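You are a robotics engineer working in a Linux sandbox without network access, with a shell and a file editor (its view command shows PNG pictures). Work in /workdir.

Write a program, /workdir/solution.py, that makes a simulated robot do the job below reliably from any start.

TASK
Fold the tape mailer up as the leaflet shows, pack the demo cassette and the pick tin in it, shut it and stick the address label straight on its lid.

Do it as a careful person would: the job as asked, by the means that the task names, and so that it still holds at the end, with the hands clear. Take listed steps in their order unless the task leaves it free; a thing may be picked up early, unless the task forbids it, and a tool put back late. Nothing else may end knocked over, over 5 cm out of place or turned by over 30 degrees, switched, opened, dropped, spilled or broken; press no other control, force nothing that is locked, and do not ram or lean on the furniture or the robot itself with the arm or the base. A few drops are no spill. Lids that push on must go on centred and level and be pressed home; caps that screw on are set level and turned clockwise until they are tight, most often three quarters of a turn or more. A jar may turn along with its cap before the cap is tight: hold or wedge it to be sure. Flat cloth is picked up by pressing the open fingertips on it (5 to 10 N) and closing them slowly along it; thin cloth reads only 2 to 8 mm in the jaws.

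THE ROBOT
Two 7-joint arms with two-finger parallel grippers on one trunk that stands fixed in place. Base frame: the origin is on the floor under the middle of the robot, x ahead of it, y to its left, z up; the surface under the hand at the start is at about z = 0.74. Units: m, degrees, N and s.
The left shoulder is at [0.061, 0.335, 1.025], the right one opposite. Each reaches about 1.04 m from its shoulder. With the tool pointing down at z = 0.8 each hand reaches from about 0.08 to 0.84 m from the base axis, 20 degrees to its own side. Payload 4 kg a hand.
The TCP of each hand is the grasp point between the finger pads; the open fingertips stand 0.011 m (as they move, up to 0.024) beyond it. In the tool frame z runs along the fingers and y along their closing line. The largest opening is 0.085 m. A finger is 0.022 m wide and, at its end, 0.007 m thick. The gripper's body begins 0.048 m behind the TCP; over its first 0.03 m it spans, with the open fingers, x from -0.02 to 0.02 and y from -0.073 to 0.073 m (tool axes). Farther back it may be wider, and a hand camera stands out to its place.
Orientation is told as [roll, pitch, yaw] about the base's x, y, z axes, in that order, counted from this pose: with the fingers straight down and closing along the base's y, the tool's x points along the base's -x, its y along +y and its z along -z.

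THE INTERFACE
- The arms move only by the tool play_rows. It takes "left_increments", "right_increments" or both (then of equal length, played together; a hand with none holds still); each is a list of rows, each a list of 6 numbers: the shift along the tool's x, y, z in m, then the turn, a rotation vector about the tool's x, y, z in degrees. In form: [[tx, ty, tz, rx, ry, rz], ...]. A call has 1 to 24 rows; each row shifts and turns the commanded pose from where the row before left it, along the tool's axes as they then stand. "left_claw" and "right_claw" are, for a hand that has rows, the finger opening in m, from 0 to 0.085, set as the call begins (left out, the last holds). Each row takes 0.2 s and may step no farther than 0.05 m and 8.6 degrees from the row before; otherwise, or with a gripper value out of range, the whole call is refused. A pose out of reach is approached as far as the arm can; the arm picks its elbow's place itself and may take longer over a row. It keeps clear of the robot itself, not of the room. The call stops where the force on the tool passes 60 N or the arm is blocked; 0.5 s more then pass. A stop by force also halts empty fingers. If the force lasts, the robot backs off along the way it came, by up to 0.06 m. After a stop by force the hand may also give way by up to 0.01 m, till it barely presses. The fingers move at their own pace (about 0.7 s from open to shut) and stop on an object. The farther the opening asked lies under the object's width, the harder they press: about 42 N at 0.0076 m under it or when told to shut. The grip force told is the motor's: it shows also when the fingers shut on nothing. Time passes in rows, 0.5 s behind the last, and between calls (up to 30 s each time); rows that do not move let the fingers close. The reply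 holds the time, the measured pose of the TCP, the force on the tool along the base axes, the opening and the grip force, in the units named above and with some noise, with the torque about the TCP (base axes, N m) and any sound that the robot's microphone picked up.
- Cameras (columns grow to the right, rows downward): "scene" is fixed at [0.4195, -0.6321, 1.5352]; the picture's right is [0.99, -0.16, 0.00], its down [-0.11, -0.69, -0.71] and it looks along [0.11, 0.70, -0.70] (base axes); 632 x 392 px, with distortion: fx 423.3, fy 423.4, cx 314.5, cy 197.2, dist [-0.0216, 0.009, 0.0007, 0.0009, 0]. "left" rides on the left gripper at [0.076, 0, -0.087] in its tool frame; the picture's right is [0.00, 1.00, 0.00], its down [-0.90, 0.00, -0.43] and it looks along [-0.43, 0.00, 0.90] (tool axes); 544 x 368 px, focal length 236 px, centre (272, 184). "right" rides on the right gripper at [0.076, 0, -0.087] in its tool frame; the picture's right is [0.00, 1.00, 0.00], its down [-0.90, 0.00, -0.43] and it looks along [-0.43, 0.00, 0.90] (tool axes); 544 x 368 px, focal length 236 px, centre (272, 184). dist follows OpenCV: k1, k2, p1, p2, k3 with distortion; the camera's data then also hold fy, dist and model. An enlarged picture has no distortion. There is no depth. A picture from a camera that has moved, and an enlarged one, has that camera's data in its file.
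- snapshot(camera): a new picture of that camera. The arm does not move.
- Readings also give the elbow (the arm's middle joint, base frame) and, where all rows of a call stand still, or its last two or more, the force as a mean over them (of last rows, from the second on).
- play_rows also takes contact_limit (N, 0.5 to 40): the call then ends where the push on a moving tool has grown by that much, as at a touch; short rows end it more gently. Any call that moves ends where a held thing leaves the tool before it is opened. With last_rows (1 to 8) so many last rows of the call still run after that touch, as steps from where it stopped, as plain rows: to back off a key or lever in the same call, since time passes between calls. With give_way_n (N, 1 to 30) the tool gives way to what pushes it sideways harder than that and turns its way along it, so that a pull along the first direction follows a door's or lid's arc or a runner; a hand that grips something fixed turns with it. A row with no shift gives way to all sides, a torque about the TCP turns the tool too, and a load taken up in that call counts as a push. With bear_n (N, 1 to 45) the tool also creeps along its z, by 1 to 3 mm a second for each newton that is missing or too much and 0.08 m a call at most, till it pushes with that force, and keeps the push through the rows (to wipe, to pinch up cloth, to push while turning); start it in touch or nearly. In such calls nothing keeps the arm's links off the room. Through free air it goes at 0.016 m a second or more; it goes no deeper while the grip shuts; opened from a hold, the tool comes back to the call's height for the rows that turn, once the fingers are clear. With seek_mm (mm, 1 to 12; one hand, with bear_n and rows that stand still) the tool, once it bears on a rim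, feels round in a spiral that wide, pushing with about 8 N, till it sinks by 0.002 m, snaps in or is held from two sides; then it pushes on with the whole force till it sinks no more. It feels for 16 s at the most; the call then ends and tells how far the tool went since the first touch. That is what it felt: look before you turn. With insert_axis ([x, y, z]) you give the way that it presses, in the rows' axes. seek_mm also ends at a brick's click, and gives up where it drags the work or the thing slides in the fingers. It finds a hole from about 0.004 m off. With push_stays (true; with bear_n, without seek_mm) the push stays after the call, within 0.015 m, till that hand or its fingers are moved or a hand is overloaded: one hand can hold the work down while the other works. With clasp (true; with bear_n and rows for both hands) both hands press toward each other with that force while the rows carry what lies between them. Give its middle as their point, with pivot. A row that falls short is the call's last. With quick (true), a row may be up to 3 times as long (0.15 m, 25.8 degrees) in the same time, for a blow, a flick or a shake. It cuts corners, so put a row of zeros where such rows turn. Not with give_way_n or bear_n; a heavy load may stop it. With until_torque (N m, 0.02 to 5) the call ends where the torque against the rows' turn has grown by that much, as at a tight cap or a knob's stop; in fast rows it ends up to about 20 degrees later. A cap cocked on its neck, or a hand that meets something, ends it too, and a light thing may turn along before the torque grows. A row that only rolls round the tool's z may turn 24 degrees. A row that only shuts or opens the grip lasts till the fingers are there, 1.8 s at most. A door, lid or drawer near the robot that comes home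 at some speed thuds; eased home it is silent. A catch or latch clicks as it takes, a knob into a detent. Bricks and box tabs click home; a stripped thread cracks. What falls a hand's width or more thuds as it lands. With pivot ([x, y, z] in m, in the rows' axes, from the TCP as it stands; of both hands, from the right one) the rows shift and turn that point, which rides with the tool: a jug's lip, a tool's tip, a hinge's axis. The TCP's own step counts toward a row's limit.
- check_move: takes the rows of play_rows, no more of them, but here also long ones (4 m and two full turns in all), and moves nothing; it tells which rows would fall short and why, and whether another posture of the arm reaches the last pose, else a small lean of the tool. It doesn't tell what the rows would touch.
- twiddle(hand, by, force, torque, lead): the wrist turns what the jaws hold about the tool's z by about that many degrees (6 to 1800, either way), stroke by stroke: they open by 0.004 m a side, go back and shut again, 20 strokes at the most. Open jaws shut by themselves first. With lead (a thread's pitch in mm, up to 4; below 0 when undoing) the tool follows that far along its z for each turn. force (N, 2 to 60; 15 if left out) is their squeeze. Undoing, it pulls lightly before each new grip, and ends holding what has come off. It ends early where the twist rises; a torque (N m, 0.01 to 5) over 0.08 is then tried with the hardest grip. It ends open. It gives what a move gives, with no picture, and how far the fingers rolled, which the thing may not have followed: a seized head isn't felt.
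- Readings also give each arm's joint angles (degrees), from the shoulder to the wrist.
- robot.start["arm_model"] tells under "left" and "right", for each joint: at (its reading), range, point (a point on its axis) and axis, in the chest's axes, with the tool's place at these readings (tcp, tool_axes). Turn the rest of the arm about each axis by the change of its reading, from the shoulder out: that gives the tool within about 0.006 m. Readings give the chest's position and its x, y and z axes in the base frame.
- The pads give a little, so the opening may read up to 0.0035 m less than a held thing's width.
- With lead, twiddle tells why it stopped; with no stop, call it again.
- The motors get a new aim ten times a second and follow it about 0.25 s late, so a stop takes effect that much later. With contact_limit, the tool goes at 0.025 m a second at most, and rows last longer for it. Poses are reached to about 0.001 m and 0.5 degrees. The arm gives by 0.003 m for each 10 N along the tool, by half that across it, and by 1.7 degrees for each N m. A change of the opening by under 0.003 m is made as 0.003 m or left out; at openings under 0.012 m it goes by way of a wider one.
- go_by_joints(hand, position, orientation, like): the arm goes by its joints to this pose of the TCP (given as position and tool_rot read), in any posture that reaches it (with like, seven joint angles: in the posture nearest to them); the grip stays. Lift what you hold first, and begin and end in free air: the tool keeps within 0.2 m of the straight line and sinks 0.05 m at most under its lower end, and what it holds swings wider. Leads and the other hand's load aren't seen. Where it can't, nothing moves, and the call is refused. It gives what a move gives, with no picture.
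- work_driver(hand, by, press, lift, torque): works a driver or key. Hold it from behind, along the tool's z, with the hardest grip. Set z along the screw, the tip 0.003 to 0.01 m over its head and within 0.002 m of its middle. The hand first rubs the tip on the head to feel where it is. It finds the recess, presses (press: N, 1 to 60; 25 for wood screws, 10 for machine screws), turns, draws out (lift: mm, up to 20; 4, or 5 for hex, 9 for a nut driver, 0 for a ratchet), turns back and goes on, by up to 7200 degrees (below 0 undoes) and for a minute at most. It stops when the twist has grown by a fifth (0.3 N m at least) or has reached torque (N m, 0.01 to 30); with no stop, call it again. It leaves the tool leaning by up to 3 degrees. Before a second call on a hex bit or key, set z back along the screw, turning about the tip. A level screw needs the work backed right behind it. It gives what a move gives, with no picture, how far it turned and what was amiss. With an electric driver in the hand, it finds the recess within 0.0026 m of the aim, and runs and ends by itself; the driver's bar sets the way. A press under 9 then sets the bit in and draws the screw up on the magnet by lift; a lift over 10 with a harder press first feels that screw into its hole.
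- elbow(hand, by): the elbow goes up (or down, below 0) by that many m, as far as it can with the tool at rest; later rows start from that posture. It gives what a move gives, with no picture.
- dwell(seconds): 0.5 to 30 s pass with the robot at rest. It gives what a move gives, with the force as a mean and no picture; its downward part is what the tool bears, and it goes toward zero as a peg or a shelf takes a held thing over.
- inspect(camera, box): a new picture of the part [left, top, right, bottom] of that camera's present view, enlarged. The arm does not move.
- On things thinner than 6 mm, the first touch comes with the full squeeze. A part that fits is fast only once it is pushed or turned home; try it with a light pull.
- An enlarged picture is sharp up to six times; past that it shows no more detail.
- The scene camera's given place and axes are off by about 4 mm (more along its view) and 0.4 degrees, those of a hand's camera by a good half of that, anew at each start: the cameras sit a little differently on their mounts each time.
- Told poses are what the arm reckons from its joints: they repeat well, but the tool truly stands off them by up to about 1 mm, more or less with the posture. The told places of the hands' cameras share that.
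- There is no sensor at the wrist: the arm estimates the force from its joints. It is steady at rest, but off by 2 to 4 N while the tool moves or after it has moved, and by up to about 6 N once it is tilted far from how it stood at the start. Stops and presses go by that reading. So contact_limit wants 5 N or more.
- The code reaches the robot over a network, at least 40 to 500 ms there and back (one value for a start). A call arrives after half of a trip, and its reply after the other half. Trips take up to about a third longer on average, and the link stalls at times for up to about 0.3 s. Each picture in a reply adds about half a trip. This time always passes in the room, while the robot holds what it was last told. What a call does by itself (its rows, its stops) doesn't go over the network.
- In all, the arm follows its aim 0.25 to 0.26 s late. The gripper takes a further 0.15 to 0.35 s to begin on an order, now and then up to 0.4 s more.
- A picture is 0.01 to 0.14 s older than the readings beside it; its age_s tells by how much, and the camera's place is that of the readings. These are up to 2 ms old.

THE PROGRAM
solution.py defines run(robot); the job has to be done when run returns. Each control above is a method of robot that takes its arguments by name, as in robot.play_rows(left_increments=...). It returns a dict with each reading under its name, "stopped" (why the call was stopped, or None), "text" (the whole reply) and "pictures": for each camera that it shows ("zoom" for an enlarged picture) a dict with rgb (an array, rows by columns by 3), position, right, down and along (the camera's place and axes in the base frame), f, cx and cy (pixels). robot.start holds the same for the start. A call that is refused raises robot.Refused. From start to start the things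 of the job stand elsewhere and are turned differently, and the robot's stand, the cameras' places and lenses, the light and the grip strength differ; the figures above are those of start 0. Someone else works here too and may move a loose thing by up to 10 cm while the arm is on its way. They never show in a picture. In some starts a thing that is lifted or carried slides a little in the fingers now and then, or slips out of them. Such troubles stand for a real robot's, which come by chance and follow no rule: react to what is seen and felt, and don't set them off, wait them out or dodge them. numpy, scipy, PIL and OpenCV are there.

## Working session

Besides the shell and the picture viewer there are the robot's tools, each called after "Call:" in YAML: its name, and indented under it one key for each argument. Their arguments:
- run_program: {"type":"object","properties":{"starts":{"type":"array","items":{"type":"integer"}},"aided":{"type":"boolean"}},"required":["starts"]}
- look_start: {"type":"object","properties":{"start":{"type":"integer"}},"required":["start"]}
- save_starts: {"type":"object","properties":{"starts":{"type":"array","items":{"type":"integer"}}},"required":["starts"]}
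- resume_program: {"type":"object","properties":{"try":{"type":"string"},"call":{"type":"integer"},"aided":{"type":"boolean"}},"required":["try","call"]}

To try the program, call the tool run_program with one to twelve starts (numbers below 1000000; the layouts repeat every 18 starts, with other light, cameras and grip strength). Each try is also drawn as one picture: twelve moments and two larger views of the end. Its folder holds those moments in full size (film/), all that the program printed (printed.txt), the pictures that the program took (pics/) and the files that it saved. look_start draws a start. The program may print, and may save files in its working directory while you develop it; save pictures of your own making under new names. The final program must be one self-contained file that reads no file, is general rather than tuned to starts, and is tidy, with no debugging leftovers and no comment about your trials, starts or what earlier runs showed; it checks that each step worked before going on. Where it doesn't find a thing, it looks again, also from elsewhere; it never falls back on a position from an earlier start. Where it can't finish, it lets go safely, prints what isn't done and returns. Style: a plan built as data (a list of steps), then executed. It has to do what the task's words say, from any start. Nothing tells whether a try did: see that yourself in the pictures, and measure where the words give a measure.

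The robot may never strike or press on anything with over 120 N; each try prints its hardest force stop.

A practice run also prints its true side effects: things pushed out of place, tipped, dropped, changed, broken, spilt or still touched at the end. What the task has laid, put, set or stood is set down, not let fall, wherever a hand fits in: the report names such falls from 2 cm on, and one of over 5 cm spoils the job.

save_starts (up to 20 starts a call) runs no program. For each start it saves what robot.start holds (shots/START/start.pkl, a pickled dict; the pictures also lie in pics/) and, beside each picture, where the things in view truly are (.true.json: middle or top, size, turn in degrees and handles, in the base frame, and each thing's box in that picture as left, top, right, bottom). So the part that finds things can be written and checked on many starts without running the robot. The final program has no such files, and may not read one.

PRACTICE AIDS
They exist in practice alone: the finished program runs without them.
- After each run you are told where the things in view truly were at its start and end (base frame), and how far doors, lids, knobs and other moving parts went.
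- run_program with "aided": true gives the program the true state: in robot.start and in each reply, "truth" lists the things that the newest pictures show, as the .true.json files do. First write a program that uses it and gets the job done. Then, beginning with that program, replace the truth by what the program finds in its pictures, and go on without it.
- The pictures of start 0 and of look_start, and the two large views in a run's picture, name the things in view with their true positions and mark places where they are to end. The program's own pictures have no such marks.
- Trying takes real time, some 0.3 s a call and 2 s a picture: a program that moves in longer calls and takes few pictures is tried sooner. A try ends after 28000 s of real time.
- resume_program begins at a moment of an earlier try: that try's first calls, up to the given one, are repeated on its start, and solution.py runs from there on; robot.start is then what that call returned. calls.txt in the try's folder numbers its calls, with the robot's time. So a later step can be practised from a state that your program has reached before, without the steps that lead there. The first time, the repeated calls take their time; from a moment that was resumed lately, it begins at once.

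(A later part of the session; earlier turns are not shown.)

```bash
cd /workdir/runs; cat 108_start222/joints.txt | cut -c1-170; cat 108_start222/log.txt | cut -c1-200; tail -50 108_start212/joints.txt | cut -c1-170
```

```text
1 play_rows turn_shoulder_forward 129 -38 92 87 38 91 144 230 521 1359 482 332 1060 14 21 -23 80 8 81 143 204 -300 1419 447 -106 1060
2 go_by_joints turn_shoulder_forward -46 38 -84 84 38 91 144 232 521 1358 483 332 1060 14 21 -23 80 8 81 143 204 -300 1419 447 -106 1060
3 play_rows views_from -42 26 -88 92 27 88 126 187 461 1404 399 230 1084 -1 7 -19 92 2 81 153 109 -336 1443 400 -230 1084
6 play_rows views_from -23 20 -59 86 17 84 54 182 392 1423 430 200 1084 10 12 -12 87 2 82 68 143 -322 1437 430 -200 1084
9 play_rows views_from -5 18 -39 83 11 83 -34 182 348 1427 440 170 1084 22 14 -1 83 0 83 -23 156 -297 1433 440 -169 1084
12 play_rows views_from -25 16 -32 90 13 53 -10 157 382 1431 590 331 1082 4 12 5 91 -2 52 2 152 -329 1435 589 -331 1082
15 play_rows views_from -27 45 -39 71 -2 70 -2 321 470 1324 616 260 961 9 41 -6 70 -26 65 -4 332 -290 1343 615 -60 960
18 play_rows hold_down -27 45 -39 71 -2 70 -2 321 470 1324 616 260 961 19 68 0 55 -47 63 -70 430 -208 1184 628 78 778
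19 play_rows hold_down -27 45 -39 71 -2 70 -2 321 470 1324 615 260 962 18 68 -1 57 -48 61 -67 432 -212 1182 626 77 768
20 play_rows hold_down -27 45 -39 71 -2 70 -2 321 470 1324 615 260 962 18 68 -1 58 -48 60 -66 432 -214 1183 625 76 768
21 play_rows hover -0 37 -44 96 39 53 32 312 338 1362 523 119 897 18 68 -1 58 -48 60 -66 432 -214 1183 625 76 768
24 play_rows pry 4 45 -37 101 49 41 22 354 317 1326 523 118 806 18 68 -1 58 -48 60 -66 432 -214 1183 625 76 768
25 play_rows tip_up 6 47 -34 102 52 38 19 367 305 1312 522 118 776 18 68 -1 58 -48 60 -66 432 -214 1183 625 76 768
26 play_rows tip_up 6 48 -33 102 53 37 19 371 302 1307 524 119 767 18 68 -1 58 -48 60 -66 432 -214 1183 625 76 768
27 play_rows tip_up 6 49 -33 100 52 38 21 376 305 1302 532 118 767 18 68 -1 58 -48 60 -66 432 -214 1183 625 76 768
28 play_rows tip_up 3 48 -37 96 47 44 27 369 318 1311 544 118 800 18 68 -1 58 -48 60 -66 432 -214 1183 626 76 768
29 play_rows tip_up 4 45 -36 102 48 41 22 353 314 1327 522 119 804 18 68 -1 58 -48 60 -66 432 -214 1183 626 76 768
30 play_rows pry 3 51 -38 90 48 46 30 383 322 1294 579 118 798 18 68 -1 58 -48 60 -66 432 -214 1183 626 76 768
31 play_rows pry_front_wall -0 37 -44 96 39 53 31 311 338 1362 522 119 896 18 68 -1 58 -48 60 -66 432 -214 1183 626 76 768
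32 play_rows let_go -0 37 -44 96 39 53 31 311 338 1362 522 119 896 19 68 0 55 -46 63 -70 429 -208 1185 628 78 779
33 play_rows let_go -0 37 -44 96 39 53 31 311 338 1362 522 119 896 16 61 1 55 -44 70 -73 416 -233 1228 637 42 853
34 play_rows views_from -26 45 -38 72 -2 69 -2 319 467 1327 613 255 962 8 41 -6 70 -26 65 -2 331 -296 1345 614 -68 962
37 play_rows views_from -35 36 -43 90 -5 61 1 258 476 1366 533 255 962 8 31 -8 88 -28 56 -0 273 -303 1387 534 -68 963
40 play_rows hold_down -5 70 -20 54 -22 68 -68 452 371 1171 664 110 777 8 31 -8 88 -28 56 -0 273 -303 1387 534 -68 963
41 play_rows hold_down -6 70 -22 55 -21 66 -67 453 378 1168 662 110 769 8 31 -8 88 -28 56 -0 273 -303 1387 534 -68 963
42 play_rows hold_down -6 70 -22 55 -21 66 -67 453 379 1167 662 110 769 8 31 -8 88 -28 56 -0 273 -303 1387 534 -68 963
43 play_rows hover -6 71 -22 55 -21 66 -67 453 379 1167 662 110 769 39 44 -11 70 18 60 35 291 -150 1327 524 71 896
46 play_rows crease_front_wall -6 70 -22 55 -21 66 -67 453 379 1168 662 110 769 46 49 -5 86 25 37 22 286 -105 1299 496 73 777
47 play_rows crease_front_wall -6 70 -22 55 -21 66 -67 453 379 1168 662 110 769 35 58 -10 62 21 54 38 354 -128 1248 603 72 793
48 dwell wait -6 70 -22 55 -21 66 -67 453 379 1168 662 110 769 35 58 -10 62 21 53 38 355 -128 1247 605 72 792
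49 play_rows crease_front_wall -6 70 -22 55 -21 66 -67 453 379 1168 662 110 769 40 43 -9 73 22 55 32 284 -148 1331 538 72 894
50 play_rows let_go -6 70 -21 54 -21 68 -69 452 373 1172 663 109 778 40 44 -10 73 22 55 32 284 -147 1331 539 72 894
51 play_rows let_go -8 65 -21 49 -21 78 -71 437 388 1203 674 146 854 40 44 -10 73 22 55 32 284 -147 1331 539 72 894
52 play_rows views_from -26 44 -38 71 -3 70 -2 319 465 1328 613 257 963 7 41 -10 70 -23 64 -5 332 -302 1345 614 -66 962
55 play_rows views_from -34 36 -41 90 -7 61 2 257 471 1369 534 257 962 6 31 -12 88 -25 56 -2 275 -311 1386 533 -66 962
58 play_rows slide -34 36 -41 90 -7 62 2 258 471 1368 534 257 962 12 13 -2 100 0 67 -15 151 -316 1435 430 -234 1004
59 play_rows take 42 73 22 34 1 97 -119 361 62 1146 584 59 796 12 13 -2 100 0 68 -15 152 -315 1435 431 -234 1005
60 play_rows take 42 73 22 34 1 97 -119 361 62 1145 583 59 795 12 13 -2 100 0 68 -15 152 -315 1435 431 -234 1005
61 play_rows slide 37 42 30 120 60 -18 -54 290 167 1337 585 197 796 12 13 -2 100 0 68 -15 152 -315 1435 431 -234 1005
62 play_rows slide 11 65 25 54 121 -68 -63 438 262 1197 753 157 795 12 13 -2 100 0 68 -15 152 -315 1435 431 -234 1005
63 play_rows slide 3 65 28 32 124 -86 -74 442 313 1201 788 216 912 12 13 -2 100 0 68 -15 152 -315 1435 431 -234 1005
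64 play_rows views_from 5 56 41 45 121 -98 -158 411 308 1255 703 282 963 10 56 -9 40 -20 78 -12 403 -277 1263 703 -41 962
67 play_rows hold_down 5 56 41 45 121 -98 -158 411 308 1255 702 282 963 11 62 -21 77 -33 43 8 425 -267 1225 548 80 775
68 play_rows hold_down 5 56 41 45 121 -98 -158 411 308 1255 702 282 963 9 63 -22 78 -34 40 10 430 -275 1218 545 78 764
69 play_rows hold_down 5 56 41 45 121 -98 -158 411 308 1255 702 282 963 9 63 -23 79 -34 40 11 430 -277 1217 545 78 764
70 play_rows hover 46 69 103 94 93 -106 -175 342 55 1173 591 211 932 9 63 -23 79 -34 40 11 431 -277 1217 545 78 764
71 play_rows let_go 46 68 102 94 93 -106 -175 344 57 1174 591 211 932 9 63 -23 79 -34 40 11 431 -277 1217 545 78 764
72 play_rows let_go 43 68 112 90 94 -117 -175 356 74 1179 579 228 994 9 63 -23 79 -34 40 11 431 -277 1217 545 78 764
73 play_rows let_go 43 68 112 90 94 -117 -175 356 74 1179 580 228 994 11 63 -21 76 -33 43 7 428 -264 1218 546 78 764
74 play_rows let_go 43 68 112 90 94 -117 -175 356 74 1179 580 228 993 8 56 -19 77 -31 51 4 403 -288 1265 554 40 832
75 play_rows let_go 43 68 112 90 94 -117 -175 356 74 1179 580 228 993 8 56 -19 77 -31 51 4 404 -288 1264 554 40 832
76 play_rows let_go 42 61 112 87 99 -118 -176 344 91 1224 569 243 1040 8 56 -19 77 -31 51 4 404 -288 1264 554 41 832
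77 play_rows let_go 42 60 112 86 100 -118 -175 341 93 1229 568 246 1048 8 56 -19 77 -31 51 4 404 -288 1264 554 40 832
78 play_rows let_go 42 60 112 86 100 -118 -175 341 93 1229 568 245 1048 4 49 -19 74 -30 61 1 376 -311 1303 564 3 908
STEP 0 find the things on the table call 0 t=0/0
  find#1 pick tin 0.42 [513.3 365.8 770. ] 85 err [-0.1 -1.3  0. ] 0.1
  find#2 cassette 0.47 [579.6 338.4 822. ] 85 err [-21.7  -0.5   0. ] -0.1
  find#3 address label 0.74 [ 581.5 -217.7  816.4] 99 err [0.4 0.5 0.4] -0.1
  survey#4 c17 q0.89 (624 94 -91) err [-0.1 -0.1] -0.5 
  edge 399.0 table 741.1
STEP 1 lift the front wall call 17 t=23/49
  play c17 cost 3.78
   hold r F [-0.6  0.7 27.1] aim off [  7.5  -8.3 -25.5]
  glance#5 c23 q0.85 (624 94 -90) err [-0.1 -0.2] -0.5 
   give l [ 0.  -0.1  3.2]
   give l [ 1.2 -3.8  2.1]
   give l [ 1.  -6.2 -0.3]
  look#6 c39 q0.89 (624 94 -91) err [0.2 0.4] 0.3 front=40/38
STEP 2 stand the front wall up call 39 t=60/150
  play c39 cost 3.53
   hold l F [-0.4 -0.9 19.5] aim off [ -2.7  -5.8 -14.8]
  glance#7 c45 q0.72 (623 95 -91) err [-1.3 -0.7] 0.4 
  look#8 c57 q0.77 (625 94 -91) err [ 0.  -0.4] 0.4 front=83/83 LfrontE=-1/-9 RfrontE=-1/-9
STEP 3 lift the back wall call 57 t=90/231
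  slide to [712.  120.  741.1] 90.0
   width left 2.8
  look#9 c66 q0.91 (713 119 90) err [-0.5 -0.6] -0.3 front=82/? LfrontE=-0/-9 RfrontE=-1/-9
  play c66 cost 0.31
   hold r F [-0.1  0.5 27.1] aim off [ -7.    7.6 -23.3]
   TEXT 70 left hand out of reach, approached as far as the arm can: row 6 (row 6: joint 7 at its end (1 is at the shoulder); short by 0.02 m and 7.0 degrees)
PRINT lift the back wall: out of reach, approached as far as the arm can: row 6 (row 6: joint 7 at its end (1 is at the shoulder); short by 0.02 m and 7.0 degrees)
   TEXT 72 left hand out of reach, approached as far as the arm can: row 3 (row 3: joint 6, 7 at its end (1 is at the shoulder); short by 0.025 m and 0.0 degrees)
   TEXT 76 left hand out of reach, approached as far as the arm can: row 2 (row 2: joint 6, 7 at its end (1 is at the shoulder); short by 0.01 m and 0.0 degrees)
   TEXT 77 left hand out of reach, approached as far as the arm can: row 1 (row 1: joint 6, 7 at its end (1 is at the shoulder); short by 0.031 m and 1.0 degrees)
PRINT Gave up (out of reach, approached as far as the arm can: row 1 (row 1: joint 6, 7 at its end (1 is at the shoulder); short by 0.031 m and 1.0 degrees)). Not done: lift the back wall; stand the b
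END call 78 real 353
298 play_rows attempt 41 80 122 89 97 -118 -175 384 70 1093 571 296 945 18 10 9 122 -39 51 16 128 -313 1440 361 -127 960
299 play_rows attempt 41 80 122 90 97 -118 -176 384 69 1093 570 296 945 18 10 9 122 -39 51 16 128 -313 1440 361 -127 960
300 play_rows attempt 41 80 122 90 97 -118 -176 384 69 1093 571 296 945 18 10 9 122 -39 51 16 128 -313 1440 361 -127 960
301 play_rows attempt 41 80 122 90 97 -118 -175 384 69 1093 570 297 945 18 10 9 122 -39 51 16 128 -313 1440 361 -127 960
302 play_rows attempt 41 80 122 90 97 -118 -175 384 69 1093 570 297 945 18 10 9 122 -39 51 16 128 -313 1440 361 -127 960
303 play_rows attempt 41 80 122 90 97 -118 -175 384 69 1092 570 297 944 18 10 9 122 -39 51 16 128 -313 1440 361 -127 960
304 play_rows attempt 41 80 122 90 97 -118 -175 384 70 1093 569 298 944 18 10 9 122 -39 51 16 128 -313 1440 361 -127 960
305 play_rows attempt 41 80 122 90 97 -118 -175 384 70 1093 569 297 944 18 10 9 122 -39 51 16 129 -313 1440 361 -127 960
306 play_rows attempt 41 80 122 90 97 -118 -175 384 70 1093 568 298 944 18 10 9 122 -39 51 16 128 -313 1440 361 -127 960
307 play_rows attempt 41 80 122 90 97 -118 -175 384 70 1093 568 298 944 18 10 9 122 -39 51 16 128 -313 1440 361 -127 960
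308 play_rows attempt 41 80 122 90 97 -118 -176 384 70 1093 568 298 944 18 10 9 122 -39 51 16 128 -313 1440 361 -127 960
309 play_rows attempt 41 80 122 90 97 -118 -176 384 70 1093 568 298 944 18 10 9 122 -39 51 16 128 -313 1440 361 -127 960
310 play_rows attempt 41 80 122 90 97 -118 -176 384 70 1093 568 298 944 18 10 9 122 -39 51 16 128 -313 1440 361 -127 960
311 play_rows attempt 41 80 122 90 97 -118 -175 385 72 1095 567 299 944 18 10 9 122 -39 51 16 128 -313 1440 361 -127 960
312 play_rows attempt 41 80 122 90 97 -118 -175 385 72 1095 567 299 944 18 10 9 122 -39 51 16 128 -313 1440 361 -127 960
313 play_rows attempt 41 80 122 90 97 -118 -175 385 72 1095 567 299 944 18 10 9 122 -39 51 16 128 -313 1440 361 -127 960
314 play_rows attempt 41 80 122 91 97 -118 -175 385 71 1094 566 300 943 18 10 9 122 -39 51 16 128 -313 1440 361 -127 960
315 play_rows attempt 41 80 122 90 97 -118 -175 385 72 1095 567 300 944 18 10 9 122 -39 51 16 128 -313 1440 361 -127 960
316 play_rows attempt 41 80 122 91 98 -118 -176 385 71 1095 566 300 944 18 10 9 122 -39 51 16 128 -313 1440 361 -127 960
317 play_rows attempt 41 80 122 91 98 -118 -176 385 71 1095 566 300 944 18 10 9 122 -39 51 16 128 -313 1440 361 -127 960
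318 play_rows attempt 41 80 122 91 98 -118 -176 385 71 1095 566 300 944 18 10 9 122 -39 51 16 128 -313 1440 361 -127 960
319 play_rows attempt 41 80 122 91 98 -118 -175 385 71 1094 566 300 943 18 10 9 122 -39 51 16 128 -313 1440 361 -127 960
320 play_rows attempt 41 80 122 91 98 -118 -175 385 71 1094 566 300 943 18 10 9 122 -39 51 16 128 -313 1440 361 -127 960
321 play_rows attempt 41 80 122 91 98 -118 -175 385 71 1094 566 300 943 18 10 9 122 -39 51 16 128 -313 1440 361 -127 960
322 play_rows attempt 41 80 122 91 98 -118 -175 385 71 1094 565 300 943 18 10 9 122 -39 51 16 128 -313 1440 361 -127 960
323 play_rows attempt 41 80 122 91 98 -118 -175 385 71 1094 565 300 943 18 10 9 122 -39 51 16 128 -313 1440 361 -127 960
324 play_rows attempt 41 80 122 91 97 -117 -176 384 70 1095 565 301 943 18 10 9 122 -39 51 16 128 -313 1440 361 -127 960
325 play_rows attempt 41 80 122 91 97 -117 -176 384 71 1095 565 301 943 18 10 9 122 -39 51 16 128 -313 1440 361 -127 960
326 play_rows attempt 41 80 122 92 98 -117 -175 384 70 1095 564 301 943 18 10 9 122 -39 51 16 128 -313 1440 361 -127 960
327 play_rows attempt 40 80 121 91 98 -118 -175 385 72 1096 564 301 943 18 10 9 122 -39 51 16 128 -313 1440 361 -127 960
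328 play_rows attempt 40 80 121 91 98 -118 -175 385 72 1096 564 301 943 18 10 9 122 -39 51 16 128 -313 1440 361 -127 960
329 play_rows attempt 40 80 121 91 98 -118 -175 385 72 1096 564 301 943 18 10 9 122 -39 51 16 128 -313 1440 361 -127 960
330 play_rows attempt 40 80 121 91 98 -118 -175 385 72 1096 564 301 941 18 10 9 122 -39 51 16 128 -313 1440 361 -127 960
331 play_rows attempt 40 80 121 91 98 -118 -175 385 72 1096 564 301 942 18 10 9 122 -39 51 16 128 -313 1440 361 -127 960
332 play_rows attempt 41 80 121 92 98 -118 -175 385 72 1096 563 302 942 18 10 9 122 -39 51 16 128 -313 1440 361 -127 960
333 play_rows attempt 40 80 121 92 98 -118 -175 385 72 1096 563 302 942 18 10 9 122 -39 51 16 128 -313 1440 361 -127 960
334 play_rows attempt 40 80 121 92 98 -118 -175 385 72 1096 563 302 942 18 10 9 122 -39 51 16 128 -313 1440 361 -127 960
335 play_rows attempt 40 80 121 92 98 -118 -175 385 72 1096 563 302 942 18 10 9 122 -39 51 16 128 -313 1440 361 -127 960
336 play_rows attempt 40 80 121 92 98 -118 -175 385 72 1096 563 302 942 18 10 9 122 -39 51 16 128 -313 1440 361 -127 960
337 play_rows attempt 40 80 121 92 98 -118 -175 385 72 1096 563 302 942 18 10 9 122 -39 51 16 128 -313 1440 361 -127 960
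338 play_rows attempt 40 80 121 92 98 -118 -175 385 72 1096 563 302 942 18 10 9 122 -39 51 16 128 -313 1440 361 -127 960
339 play_rows attempt 40 80 121 92 98 -117 -175 385 72 1096 563 302 942 18 10 9 122 -39 51 16 128 -313 1440 361 -127 960
340 play_rows attempt 40 80 121 92 98 -117 -175 385 72 1096 563 302 942 18 10 9 122 -39 51 16 128 -313 1440 361 -127 960
341 play_rows attempt 41 80 121 92 98 -117 -176 385 72 1096 563 302 942 18 10 9 122 -39 51 16 128 -313 1440 361 -127 960
342 play_rows attempt 41 80 121 92 98 -117 -176 385 72 1096 563 302 942 18 10 9 122 -39 51 16 128 -313 1440 361 -127 960
343 play_rows let_go 41 80 121 92 98 -117 -176 385 72 1096 563 302 942 18 10 9 122 -39 51 16 128 -313 1440 361 -127 960
344 play_rows let_go 41 74 122 89 102 -118 -175 377 76 1134 557 304 981 18 10 9 122 -39 51 16 129 -313 1440 361 -127 960
345 play_rows let_go 41 74 122 89 102 -118 -175 377 76 1134 557 304 981 18 10 9 122 -39 51 16 128 -313 1440 361 -127 960
346 play_rows let_go 41 72 122 88 104 -118 -175 372 78 1153 554 306 1000 18 10 9 122 -39 51 16 129 -313 1440 361 -127 960
347 play_rows let_go 41 70 122 87 105 -118 -175 371 80 1161 552 306 1010 18 10 9 122 -39 51 16 128 -313 1440 361 -127 960
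```

```bash
cd /workdir/src; cat p5_motions.py; sed -n 80,140p sim.py
```

```text
# -------------------------------------------------------------------------------------- motions
# A motion takes the hands and the mailer's folds. Card springs back, so each fold is taken well
# past its place and held there for a moment.

GLANCE = 'look where the held mailer is'
FRONT = -Y
LID_TOP = 56.0


def lookout(hand, back=10):
    s = SIDE[hand]
    return tip_at((150 * s, back, 200), lean(28 * s), FRONT)


class Flap(namedtuple('Flap', 'hinge out length camera')):
    """A panel that is turned up about a hinge on the table; r runs outward from the hinge."""

    def place(self, r, z):
        return self.hinge + self.out * r + Z * z

    def pad(self, r, z):
        """The open jaws, with the pad of the outer finger here."""
        return tip_at(self.place(r, z), tilted(self.out, 10), self.camera, 30, self.out)

    def tip(self, r, z, tilt=15):
        return tip_at(self.place(r, z), tilted(self.out, tilt), self.camera)

    def behind(self, r, angle):
        """The shut fingertips behind the panel when it stands at this angle."""
        if angle < 100:
            return self.tip(r * cos(angle) + 12, r * sin(angle), np.interp(angle, [50, 90], [18, 12]))
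        return tip_against(self.place(r * cos(angle), CARD / 2 + r * sin(angle)), self.out * sin(angle) - Z * cos(angle),
                           tilted(self.out, 12), self.camera)


def front_flap(x, camera):
    return Flap(np.array([x, -49, 0]), -Y, 55.3, camera)


def tuck_flap(hand):
    return Flap(np.array([12 * SIDE[hand], 198.6, 0]), Y, 49, SIDE[hand] * X)


def hover(arms, folds, hand, flap):
    arms.go(hand, flap.pad(flap.length + 7, 130), gap=30, step=45)


def hold_down(arms, folds, hand, spot, up, camera=FRONT, height=110, force=20):
    """Press the card on the table with the shut fingertips."""
    on = tip_on(np.array([*spot, CARD]), Z, up, camera)
    arms.go(hand, on.shifted(Z * height), on.shifted(Z * 8), gap=0, step=45)
    arms.hold(hand, on, force)


def hold_side(arms, folds, hand, height=110):
    hold_down(arms, folds, hand, (115 * SIDE[hand], -24), lean(45 * SIDE[hand]), height=height)


def tip_up(arms, hand, flap, push):
    """Push a pad against a flat panel's edge and lift it by friction, part of the way. Tells whether it came along."""
    length = flap.length
    arms.go(hand, flap.pad(length + 8, 9))
    arms.go(hand, flap.pad(length + 7, -2), step=6)
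    flap = flap._replace(hinge=flap.hinge + Z * np.clip(arms.give(hand)[2] - 3.5, -2, 1))
    arms.go(hand, flap.pad(length + 7, -0.5), flap.pad(length - 5, -0.5), step=4)
    flap = flap._replace(hinge=flap.hinge + flap.out * np.clip(arms.give(hand) @ flap.out - 3.4, -3, 3))
    arms.go(hand, *[flap.pad((length - push + less) * cos(angle), (length - push + less) * sin(angle) + min(angle / 10, 2) - 0.5)
                    for angle, less in ((2, 0), (6, 0), (10, 0), (15, 0), (21, 0), (28, 1), (35, 2), (43, 3))])
    came = arms.is_loaded(hand)
    arms.go(hand, flap.pad(length * cos(43) + 6, length * sin(43) + 3), flap.pad(length + 8, length * sin(43)))
    return came


def pry(arms, hand, flap, lifted, push=10.5):
    """Stand a flat panel up between the open jaws: tip it up, so that a finger gets under its edge."""
    length = flap.length
    arms.go(hand, flap.pad(length + 8, 110), flap.pad(length + 8, 39), gap=30, step=45)
    if lifted < 10 and not any(tip_up(arms, hand, flap, push + more) for more in (0, 1.5, 2.5)):
        raise Failed('the edge of the card did not come up')
    arms.go(hand, flap.pad(length + 8, 4),
            *[flap.pad(length * cos(angle) - depth * sin(10) - np.interp(angle, [26, 55], [2, 0]),
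                       CARD / 2 + length * sin(angle) - depth * cos(10))
              for angle, depth in ((16, 11), (26, 10), (36, 9), (46, 8), (55, 8), (64, 10), (72, 15), (82, 24))])


def pry_front_wall(arms, folds, hand, flap):
    pry(arms, hand, flap, folds['front'])
    arms.go(hand, flap.pad(63, 64), flap.pad(63, 130))


def crease_front_wall(arms, folds, hand, flap):
    arms.go(hand, flap.tip(72, 130), flap.tip(72, 64), flap.tip(72, 13), gap=0)
    path = [flap.behind(45, angle) for angle in (30, 45, 60, 75, 90, 102, 116, 130, 142, 153)]
    arms.go(hand, *path)
    arms.wait(4)
    arms.go(hand, *path[-3:4:-1], flap.tip(16, 62), flap.tip(30, 130))


def lift_back_wall(arms, folds, hand):
    """Pry the tuck flap up as a handle and draw the lid and the back wall up by it."""
    holder, flap = OTHER[hand], tuck_flap(hand)

    def holding(angle):
        slope = 80 + 0.3 * max(0, angle - 60)
        reach = 150.3 * np.array([0, cos(angle), sin(angle)]) + 25 * np.array([0, cos(slope), sin(slope)])
        return tip_at(reach + (flap.hinge[0], 49, CARD / 2), tilted(Y, 90 - slope), flap.camera)

    pry(arms, hand, flap, folds['tuck'])
    arms.go(hand, holding(0))
    arms.pinch(hand, 1, 4.5)
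    arms.relax(holder)
    arms.go(holder, arms.here(holder).shifted(Z * 30), step=45)
    hold_side(arms, folds, holder, height=38)
    arms.go(hand, *map(holding, (4, 8, 14, 22, 30, 40, 50, 60, 70, 80, 90, 75, 60)))
    arms.go(hand, holding(60), holding(60), holding(60).backed(50), gap=40)


def crease_back_wall(arms, folds, hand):
    wall = Flap(49 * Y, Y, 198.6, SIDE[hand] * X)
    arms.go(hand, wall.tip(150, 205, 12), wall.tip(195, 150, 14), wall.tip(185, 70, 18), wall.tip(155, 50, 20), gap=0, step=40)
    path = [wall.behind(138, angle) for angle in (28, 40, 52, 64, 78, 90, 100, 110, 118)]
    path += [wall.behind(r, angle) for r, angle in ((120, 124), (95, 128), (70, 130), (46, 132), (46, 144), (46, 158))]
    arms.go(hand, *path)
    arms.wait(4)
    above = wall.tip(55, 230, 12)
    arms.go(hand, *path[-2:4:-1], wall.tip(45, 140, 12), above, above.shifted(SIDE[hand] * X * 130))


def fold_ear(arms, folds, hand, wall):
    """Sweep an ear in with the fingertips, low down, so that its wall stays up."""
    s, q = SIDE[hand], 1 if wall == 'back' else -1
    if folds[f'{hand} {wall} ear'] > 70:
        return

    def behind(angle, slope, r=31):
        along, inward = np.array([0, q * cos(slope), sin(slope)]), np.array([0, -q * sin(slope), cos(slope)])
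        point = (80 * s, 49 * q, CARD / 2) + along * 13 + (s * X * cos(angle) + inward * sin(angle)) * r
        return tip_against(point, s * X * sin(angle) - inward * cos(angle), lean(48 * s, -8) if q > 0 else lean(42 * s), FRONT)

    start, end = behind(-30, 86, 36), behind(60, 84)
    arms.go(hand, start.backed(60, 50), start.backed(50), start, gap=0, step=40)
    path = [behind(*place) for place in ((-10, 87, 36), (10, 90, 35), (30, 90, 33), (50, 90), (70, 89), (90, 88),
                                         (110, 86), (130, 84), (143, 82), (153, 80))]
    arms.go(hand, *path)
    arms.wait(4)
    arms.go(hand, path[6], path[5], end, end.backed(50), end.backed(60, 50))


def square_walls(arms, folds, hand):
    """Nudge the front and the back wall upright again, so that the ears lie under the side's top."""
    s = SIDE[hand]
    if folds[f'{OTHER[hand]} outer wall'] > 75:
        return
    places = [(120, -20, 90, 0), (110, -95, 80, 0), (62, -95, 42, 0), (62, -58, 42, 0), (62, -95, 44, 0), (110, -95, 80, 0),
              (150, 0, 100, -10), (150, 115, 90, -10), (95, 115, 85, -10), (95, 57, 92, -5), (95, 95, 95, -10), (160, 95, 100, -10)]
    arms.go(hand, *[tip_at((s * x, y, z), lean(42 * s, forward), FRONT) for x, y, z, forward in places], gap=0)


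def roll_side(arms, folds, hand):
    """Raise a side by its inner wall and roll it over the ears, till it stands between the jaws."""
    s = SIDE[hand]
    out = s * X

    def holding(angle, slope, r=35):
        point = (s * (83.5 + 61 * cos(angle) + r * cos(slope)), -24, CARD / 2 + 60 * sin(angle) + r * sin(slope))
        return tip_at(point, tilted(out, 90 - slope), FRONT)

    def inner_pad(x, z, tilt):
        return tip_at((s * x, -2, z), tilted(out, tilt), FRONT, 45, -out)

    def outer_pad(z, tilt, gap=45):
        return tip_at((85 * s, 0, z), lean(s * tilt, (tilt - 45) / 4.5), FRONT, gap, out)

    raised = folds[f'{hand} outer wall']
    if raised < 10:
        pry(arms, hand, Flap(np.array([143 * s, -24, 0]), out, 55, FRONT),
            folds[f'{hand} wall top'] + folds[f'{hand} inner wall'], push=8.5)
        arms.go(hand, holding(1, 80))
        arms.pinch(hand, 1, 4.5)
        r = 35 - arms.bear(hand, holding(0, 93), 17)       # so that the inner wall's own crease takes the bend
        arms.go(hand, *[holding(angle, 96, r) for angle in range(0, 81, 10)])
        arms.go(hand, holding(70, 93), holding(58, 87), holding(48, 78), holding(45, 75).backed(40), gap=45)
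    if raised > 80:
        return arms.go(hand, outer_pad(130, 10, 40), outer_pad(70, 10, 40).shifted(out * 10), outer_pad(30, 10, 40).shifted(out * 10), gap=40)
    way_in = [(195, 115, 15), (195, 38, 18), (170, 48, 22)] if 10 <= raised < 32 else [(176, 115, 15), (172, 60, 22)]
    arms.go(hand, *[inner_pad(*place) for place in way_in], gap=45)
    arms.go(hand, *[inner_pad(*place) for place in ((150, 62, 27), (125, 69, 35), (100, 75, 42), (78, 74, 45), (60, 69, 45), (50, 63, 45))])
    arms.go(hand, outer_pad(25, 45), outer_pad(21, 35), outer_pad(19, 24))
    arms.go(hand, *[outer_pad(21, 10, 26)] * 2, gap=26)
    if arms.give(hand)[2] > 6:
        raise Failed('a finger is on top of the side')


def click_side(arms, folds, hand):
    """Squeeze a rolled side while the other hand presses on its top, till its tab clicks into the base."""
    s, presser = SIDE[hand], OTHER[hand]

    def astride(x):
        return tip_at((s * x, -19, 37), lean(0, -31), FRONT)

    def on_top(x, z, forward=13):
        return tip_on(np.array([s * x, 13, z]), Z, lean(-48 * s, -forward), FRONT)

    def work(*strokes):
        for gap, rows in strokes:
            if not arms.clicked:
                arms.go(hand, *[astride(79.5 if gap < 10 else 78)] * rows, gap=gap)

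    arms.go(hand, tip_at((72 * s, -4, 28), lean(0, -12), FRONT), astride(71), gap=28)
    arms.go(hand, *[astride(76)] * 3, gap=15)
    if presser in arms.gripping:
        arms.let_go(presser, 50)
        arms.go(presser, tip_on(np.array([-40 * s, 0, 100]), Z, lean(-30 * s, -20), FRONT), on_top(-10, 85, 20), gap=0, step=40)
    else:
        arms.relax(presser)
        arms.go(presser, on_top(-10, 50, 15), step=40)
    arms.go(presser, on_top(40, 76, 17), on_top(84, 72), step=40)
    for x, force in ((84, 26), (84, 32), (85.5, 36), (84, 38), (85, 38)):
        arms.go(presser, on_top(x, 66))
        arms.hold(presser, on_top(x, 58), force)
        missed = not arms.is_loaded(presser)
        work((14, 6), (5, 3))
        if arms.width(hand) < 11.5:          # the tab is over its slot; if not, it gets there once the press ends
            work((14, 6), (22, 10), (5, 3))
        arms.relax(presser)
        if arms.clicked or missed:
            break
    arms.go(presser, on_top(x, 68), on_top(60, 70, 17), on_top(0, 80, 24), on_top(-80, 100, 24))
    arms.go(hand, *[astride(80)] * 7, astride(80).backed(70), gap=30 if arms.clicked else 85)


Grip = namedtuple('Grip', 'hand way_in gap widths')


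def front_wall_grips(folds):
    """Upright, or leaning along the wall for a longer reach."""
    y, grips = -49 - 35 * cos(folds['front']), []
    for hand, s, (along, inward, low) in itertools.product(SIDE, (1, -1), ((0, 0, 26), (30, 8, 33))):
        places = ((y - 25, 150), (y - 25, low + 44), (y - 3, low + 40), (y + 2, low), (-49 + low * sin(inward), low))
        way_in = [tip_at((24 * s + (z - low) * sin(along * s), y, z), lean(along * s, inward), -s * X) for y, z in places]
        grips.append(Grip(hand, way_in, 35, (1, 4.5)))
    return grips


def side_wall_grip(hand, forward=16):
    astride = tip_at((80.4 * SIDE[hand], -14, 33), lean(0, -forward), FRONT)
    return Grip(hand, [astride.backed(90), astride.backed(35), astride], 32, (7.5, 13))


def take(arms, grip):
    arms.go(grip.hand, *grip.way_in, gap=grip.gap, step=40)
    arms.pinch(grip.hand, *grip.widths)


def seat_side(arms, folds, hand, forward=16):
    """Each pinch draws a side's tab a little out of its slot, so press it home before the side is held."""
    on = tip_on(np.array([79.5 * SIDE[hand], -14, 56]), Z, lean(0, -forward), FRONT)
    arms.go(hand, on.backed(70), on.shifted(Z * 8), gap=0, step=40)
    arms.hold(hand, on, 25)
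    arms.relax(hand)
    arms.go(hand, on.backed(70), gap=32)


def hold_side_wall(arms, folds, hand, forward=16):
    seat_side(arms, folds, hand, forward)
    take(arms, side_wall_grip(hand, forward))
    arms.raise_elbow(hand)
    arms.press(hand, arms.here(hand), 6, step=5)


def lay_cassette(arms, folds, hand, camera):
    """The fingers do not fit beside a flat cassette: stand it against the back wall and lower it on one pad."""
    def holding(tilt, forward=0, rise=0):
        point = (0, 46 - 8.5 * cos(tilt) - 57 * sin(tilt) - forward, CARD + 8.5 * sin(tilt) + 57 * cos(tilt) + rise)
        return tip_at(point, tilted(FRONT, tilt), camera, 17)

    def propping(slope, depth, tilt):
        point = (0, 43.5 - 17 * sin(slope) - 70 * cos(slope) + depth * sin(tilt), CARD + 70 * sin(slope) - depth * cos(tilt))
        return tip_at(point, tilted(FRONT, tilt), camera, 40, FRONT)

    above = holding(10, 85, 92)
    arms.go(hand, above.shifted(SIDE[hand] * X * 170), above, holding(26, 25, 75), step=35)
    arms.expect_width(hand, 14, 20)
    arms.go(hand, holding(26, 14, 35), holding(26, 3, 10))
    arms.go(hand, holding(26), step=8)
    arms.jaws(hand, 40)
    arms.go(hand, *[propping(*place) for place in ((52, 12, 24), (42, 11, 21), (34, 10, 18), (27, 9, 16), (27, -12, 16))], step=8)
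    arms.go(hand, propping(27, -100, 16), step=40)


def lay_tin(arms, folds, hand):
    """Set the tin on the cassette."""
    width = 58 if arms.width(hand) > 49 else 40

    def holding(y, z):
        return tip_at((0, y, z), lean(0, -12), FRONT, width)

    arms.go(hand, holding(-45, 130).shifted(SIDE[hand] * X * 170), holding(-30, 98), step=35)
    arms.expect_width(hand, width - 4, width + 3)
    arms.go(hand, holding(-10, 70), holding(2, 34))
    arms.go(hand, holding(2, 25.5), step=6)
    arms.jaws(hand, width + 12)
    arms.go(hand, holding(-8, 70), holding(-40, 130), step=40)


def fold_wing(arms, folds, hand):
    s = SIDE[hand]

    def behind(angle):
        point = np.array([s * (72.5 + 33 * cos(angle)), 50.3 - 33 * sin(angle), 93])
        return tip_against(point, np.array([s * sin(angle), cos(angle), 0]), lean(45 * s, -np.interp(angle, [60, 130], [0, 16])), FRONT)

    arms.go(hand, behind(-18).backed(60, 60), behind(-18).backed(50), behind(-18), gap=0, step=40)
    arms.go(hand, *map(behind, (-5, 8, 20, 35, 50, 70, 90, 110, 130, 150)))
    arms.wait(3)
    arms.go(hand, *map(behind, (125, 100, 75)), behind(70).backed(50), behind(70).backed(60, 50))


def hold_corner(arms, folds, hand):
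    """Hold the tray by the outer corner of a side wall, clear of the lid."""
    out = SIDE[hand] * X
    on = tip_at(out * 81.5 + Z * 55.5, tilted(out, 55), FRONT, 30, -out)
    arms.go(hand, on.backed(50, 30), on.shifted(Z * 8), gap=30, step=45)
    arms.press(hand, on, 11, creep=0.35, step=6)


def on_lid(x, closed, r):
    """The point r up the lid, and its outer normal, when it has closed by this angle."""
    return np.array([x, 48.4 - r * sin(closed), 56.6 + r * cos(closed)]), np.array([0, cos(closed), sin(closed)])


def on_tuck(x, closed, angle, r):
    slope = closed + angle
    return on_lid(x, closed, 95)[0] + r * np.array([0, -sin(slope), cos(slope)]), np.array([0, cos(slope), sin(slope)])


def fold_tuck(arms, folds, hand):
    """Bend the tuck flap down by its edge; a push on its face would fold the lid instead."""
    x, closed = 10 * SIDE[hand], folds['back'] + folds['lid'] - 90

    def on_edge(angle, closed=-1, rise=0):
        return tip_at(on_tuck(x, closed, angle - closed, 48.6)[0] + Z * (rise - 1), Z, FRONT)

    start = closed + folds['tuck']
    arms.go(hand, on_edge(start, closed, 45), on_edge(start, closed, 9), gap=0, step=40)
    arms.go(hand, on_edge(start, closed), *[on_edge(angle, np.interp(angle, [start, 90], [closed, -1]))
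                                            for angle in np.linspace(start + 6, 90, 6)], step=8)
    arms.go(hand, *[tip_against(*on_tuck(x, -1, angle, 40), Z, FRONT) for angle in (103, 118)], step=8)
    arms.wait(2)
    arms.go(hand, on_edge(90), on_edge(60), tip_at((x, 10, 225), Z, FRONT), step=20)


def close_lid(arms, folds, hand):
    """With one finger before the tuck flap and one behind the lid, bring the flap down inside the front wall."""
    s = SIDE[hand]
    x, camera = -15 * s, s * X

    def before_tuck(closed, angle, r, tilt, gap=40):
        return tip_against(*on_tuck(x, closed, angle, r), tilted(FRONT, tilt), camera, gap, FRONT)

    def round_both(closed, gap, angle=116, r=35):
        (point, normal), (corner, outward) = on_tuck(x, closed, angle, r), on_lid(x, closed, 95)
        pad = point + normal * CARD / 2 - corner
        tilt = next(tilt for tilt in np.arange(-45, 50, 0.5) if (pad + gap * np.array([0, cos(tilt), sin(tilt)])) @ outward > CARD / 2)
        return before_tuck(closed, angle, r, tilt, gap)

    def behind_lid(closed, r, tilt):
        return tip_against(*on_lid(x, closed, r), tilted(FRONT, tilt), camera, 58, Y)

    start = before_tuck(0, 52, 39, -22)
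    arms.go(hand, start.shifted(Z * 45), start, gap=40, step=40)
    arms.go(hand, before_tuck(1, 70, 39, -26), before_tuck(2, 86, 38, -30), before_tuck(2, 100, 37, -33),
            *[round_both(closed, 40) for closed in (2, 10, 19, 28)], step=15)
    arms.go(hand, *[round_both(closed, 49) for closed in (31, 38, 45)], gap=49, step=15)
    arms.go(hand, round_both(48, 58), round_both(55, 58, 116, 34), round_both(62, 58, 114, 33), round_both(68, 58, 111, 31),
            gap=58, step=12)
    arms.go(hand, behind_lid(70, 49, 0), behind_lid(74, 59, -10), behind_lid(81, 67, -14), behind_lid(93, 71, -14), step=15)
    arms.go(hand, behind_lid(92, 71, -14).shifted(Z * 40), step=15)


def press_lid(arms, folds, hand):
    """Press the lid down at its front."""
    on = tip_at((0, -34, LID_TOP), Z, SIDE[hand] * X)
    arms.go(hand, on.shifted(Z * 30), on.shifted(Z * 12), gap=0)
    arms.press(hand, on, 6, creep=0.35, step=6)
    arms.relax(hand)
    arms.go(hand, on.shifted(Z * 70))


LABEL_CORNER = np.array([28, -19, 0])
LABEL_PLACE = Frame(20, 0, LID_TOP, 180)       # as the leaflet shows it


def label_grip(azimuth):
    """The level hand at the label's free corner, in the label's frame."""
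    return tip_at(LABEL_CORNER, level(azimuth), level(azimuth + 90))


def tipped(grip, pitch, roll, rise=0, pivot=LABEL_CORNER):
    """The hand when it has pitched the label about its short side and rolled it about its long one."""
    tip = turn(-Y, pitch) @ turn(-X, roll)
    return Pose(pivot + tip @ (grip.at - pivot) + Z * rise, tip @ grip.axes)


def peel_label(arms, hand, grip):
    """Pinch the corner that stands off the feeder and peel the label up."""
    arms.go(hand, tip_at((60, -80, 60), tilted((1, -0.5, 0), 60), np.array([0.3, 1, 1])),
            tipped(grip, 12, 10, 40).backed(30), tipped(grip, 4, 10).backed(30), gap=20, step=40)
    arms.go(hand, tipped(grip, 4, 10), step=10)
    arms.pinch(hand, 0, 2)
    arms.go(hand, tipped(grip, 4, 18, 8), tipped(grip, 4, 22, 20), tipped(grip, 4, 15, 40), step=4)
    arms.go(hand, tipped(grip, 10, 0, 65), step=25)


def lay_label(arms, folds, hand, grip):
    """Set the label's far end on the lid, pin it there with the other hand and draw the fingers out from under it."""
    pin = OTHER[hand]

    def laying(rise):
        return LABEL_PLACE.pose(tipped(grip, 26, 0, rise, pivot=-40 * X))

    def pinning(rise):
        return tip_on(np.array([47, 0, LID_TOP + rise]), Z, lean(25), FRONT)

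    arms.go(hand, laying(50), laying(15), step=25)
    arms.go(hand, laying(-1), step=4)
    arms.go(pin, pinning(40), pinning(10), gap=0)
    arms.go(pin, pinning(-3), step=3)
    arms.jaws(hand, 14)
    arms.go(hand, laying(-1).backed(30), step=4)
    arms.go(hand, laying(60).backed(100))
    arms.go(pin, pinning(30), step=10)


def press_label(arms, folds, hand):
    """Dab the label down all over; a wipe would drag the box."""
    dabs = [tip_on(LABEL_PLACE.points([x, y, rise]), Z, lean(8 * SIDE[hand]), FRONT)
            for x in (-28, 0, 28) for y in (0, -17, 17) for rise in (6, -3, -3, 6)]
    arms.go(hand, dabs[0].shifted(Z * 25), gap=0)
    arms.go(hand, *dabs, step=10)


    global find_thing,fit_top,shows,plain_top,outlined
    num=int(run.split('start')[1])%18
    start=pickle.load(open('/workdir/shots/%d/start.pkl'%num,'rb')); R=Fake(start,verbose); job=Job(R); R.job=job
    st=pickle.load(open('/workdir/runs/%s/state%02d.pkl'%(run,k0),'rb'))
    job.arms.press=lambda hand,pose,depth,creep=0,step=8:Hands.press(job.arms,hand,pose,0)
    job.arms.hold=job.arms.press
    job.view=lambda hand:None; job.glance=lambda:None
    job.arms.expect_width=lambda hand,a,b:R.gap.update({hand:(a+b)/2}) or job.arms.note(R.reply())
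    job.arms.give=lambda hand:np.array([0,0,3.5])
    def look(hoped=None):
        job.folds.update(hoped or {})
        if hoped: 
            for n in('front','back'):
                if n in hoped:
                    for h in SIDE: job.folds[f'{h} {n} ear']=-8
        for back in (10,90)[:1+bool(hoped)]: job.views_of_mailer(back)
    job.look=look
    find_thing=lambda views,thing,*a:(job.things[thing],1); fit_top=lambda views,looks,size,top,*a:(top,1); shows=lambda *a:1; plain_top=lambda view,size,top,*a:top; outlined=shows; job.arms.raise_elbow=job.arms.turn_shoulder_forward=lambda h:0
    joints={h:start[f'{h}_joint angles'][6] for h in SIDE}
    for az in(172,90,0): job.views_from({h:tip_at((430,200*s,1060),Z,level(-s*np.sign(joints[h])*az)) for h,s in SIDE.items()})
    job.arms.frame=BASE; job.arms.move({h:[Pose(*p)] for h,p in st['aim'].items()})
    job.believe(st['values']); job.things={t:Frame(*v) for t,v in zip((TIN,CASSETTE,LABEL),st['things'])}
    job.room=Room.__new__(Room); job.room.__dict__.update(pickle.load(open(st['room'] if st['room'][0]=='/' else '/workdir/runs/%s/room.pkl'%run,'rb'))); job.room.distance=job.room.distance.astype(np.float32)
    sl=job.slide; pl=job.play; notes=[]
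    def slide(goal): notes.append('>(%.0f %.0f %.0f)'%(*goal.origin[:2],goal.yaw)); sl(goal)
    def play(m): notes.append('c%.2f'%job.cost(Rehearsal(m,job.folds,{h:job.mailer.local(p) for h,p in job.arms.aim.items()}))); pl(m)
    job.slide=slide; job.play=play
    print('==',run,'edge',job.room.edge)
    for k,step in list(enumerate(PLAN))[k0:k1+1]:
        R.worst={}; notes.clear(); t0=time.time()
        if verbose: print(k,step.name)
        try: carry_out(job,step)
        except Failed as e: print('FAILED',e)
        lim={'ik':-2,'far':0.6,'near':3,'room':8,'hands':12}
        w=' '.join('%s=%.0f@%s'%(n,v,wh) for n,(v,wh) in R.worst.items() if v<lim[n])
        print(' %2d'%k,*notes,w)
    print('  calls',R.n,'t %.0f'%R.t)
if __name__=='__main__':
    for r in sys.argv[2:]: dry(r,verbose=int(sys.argv[1]))
```

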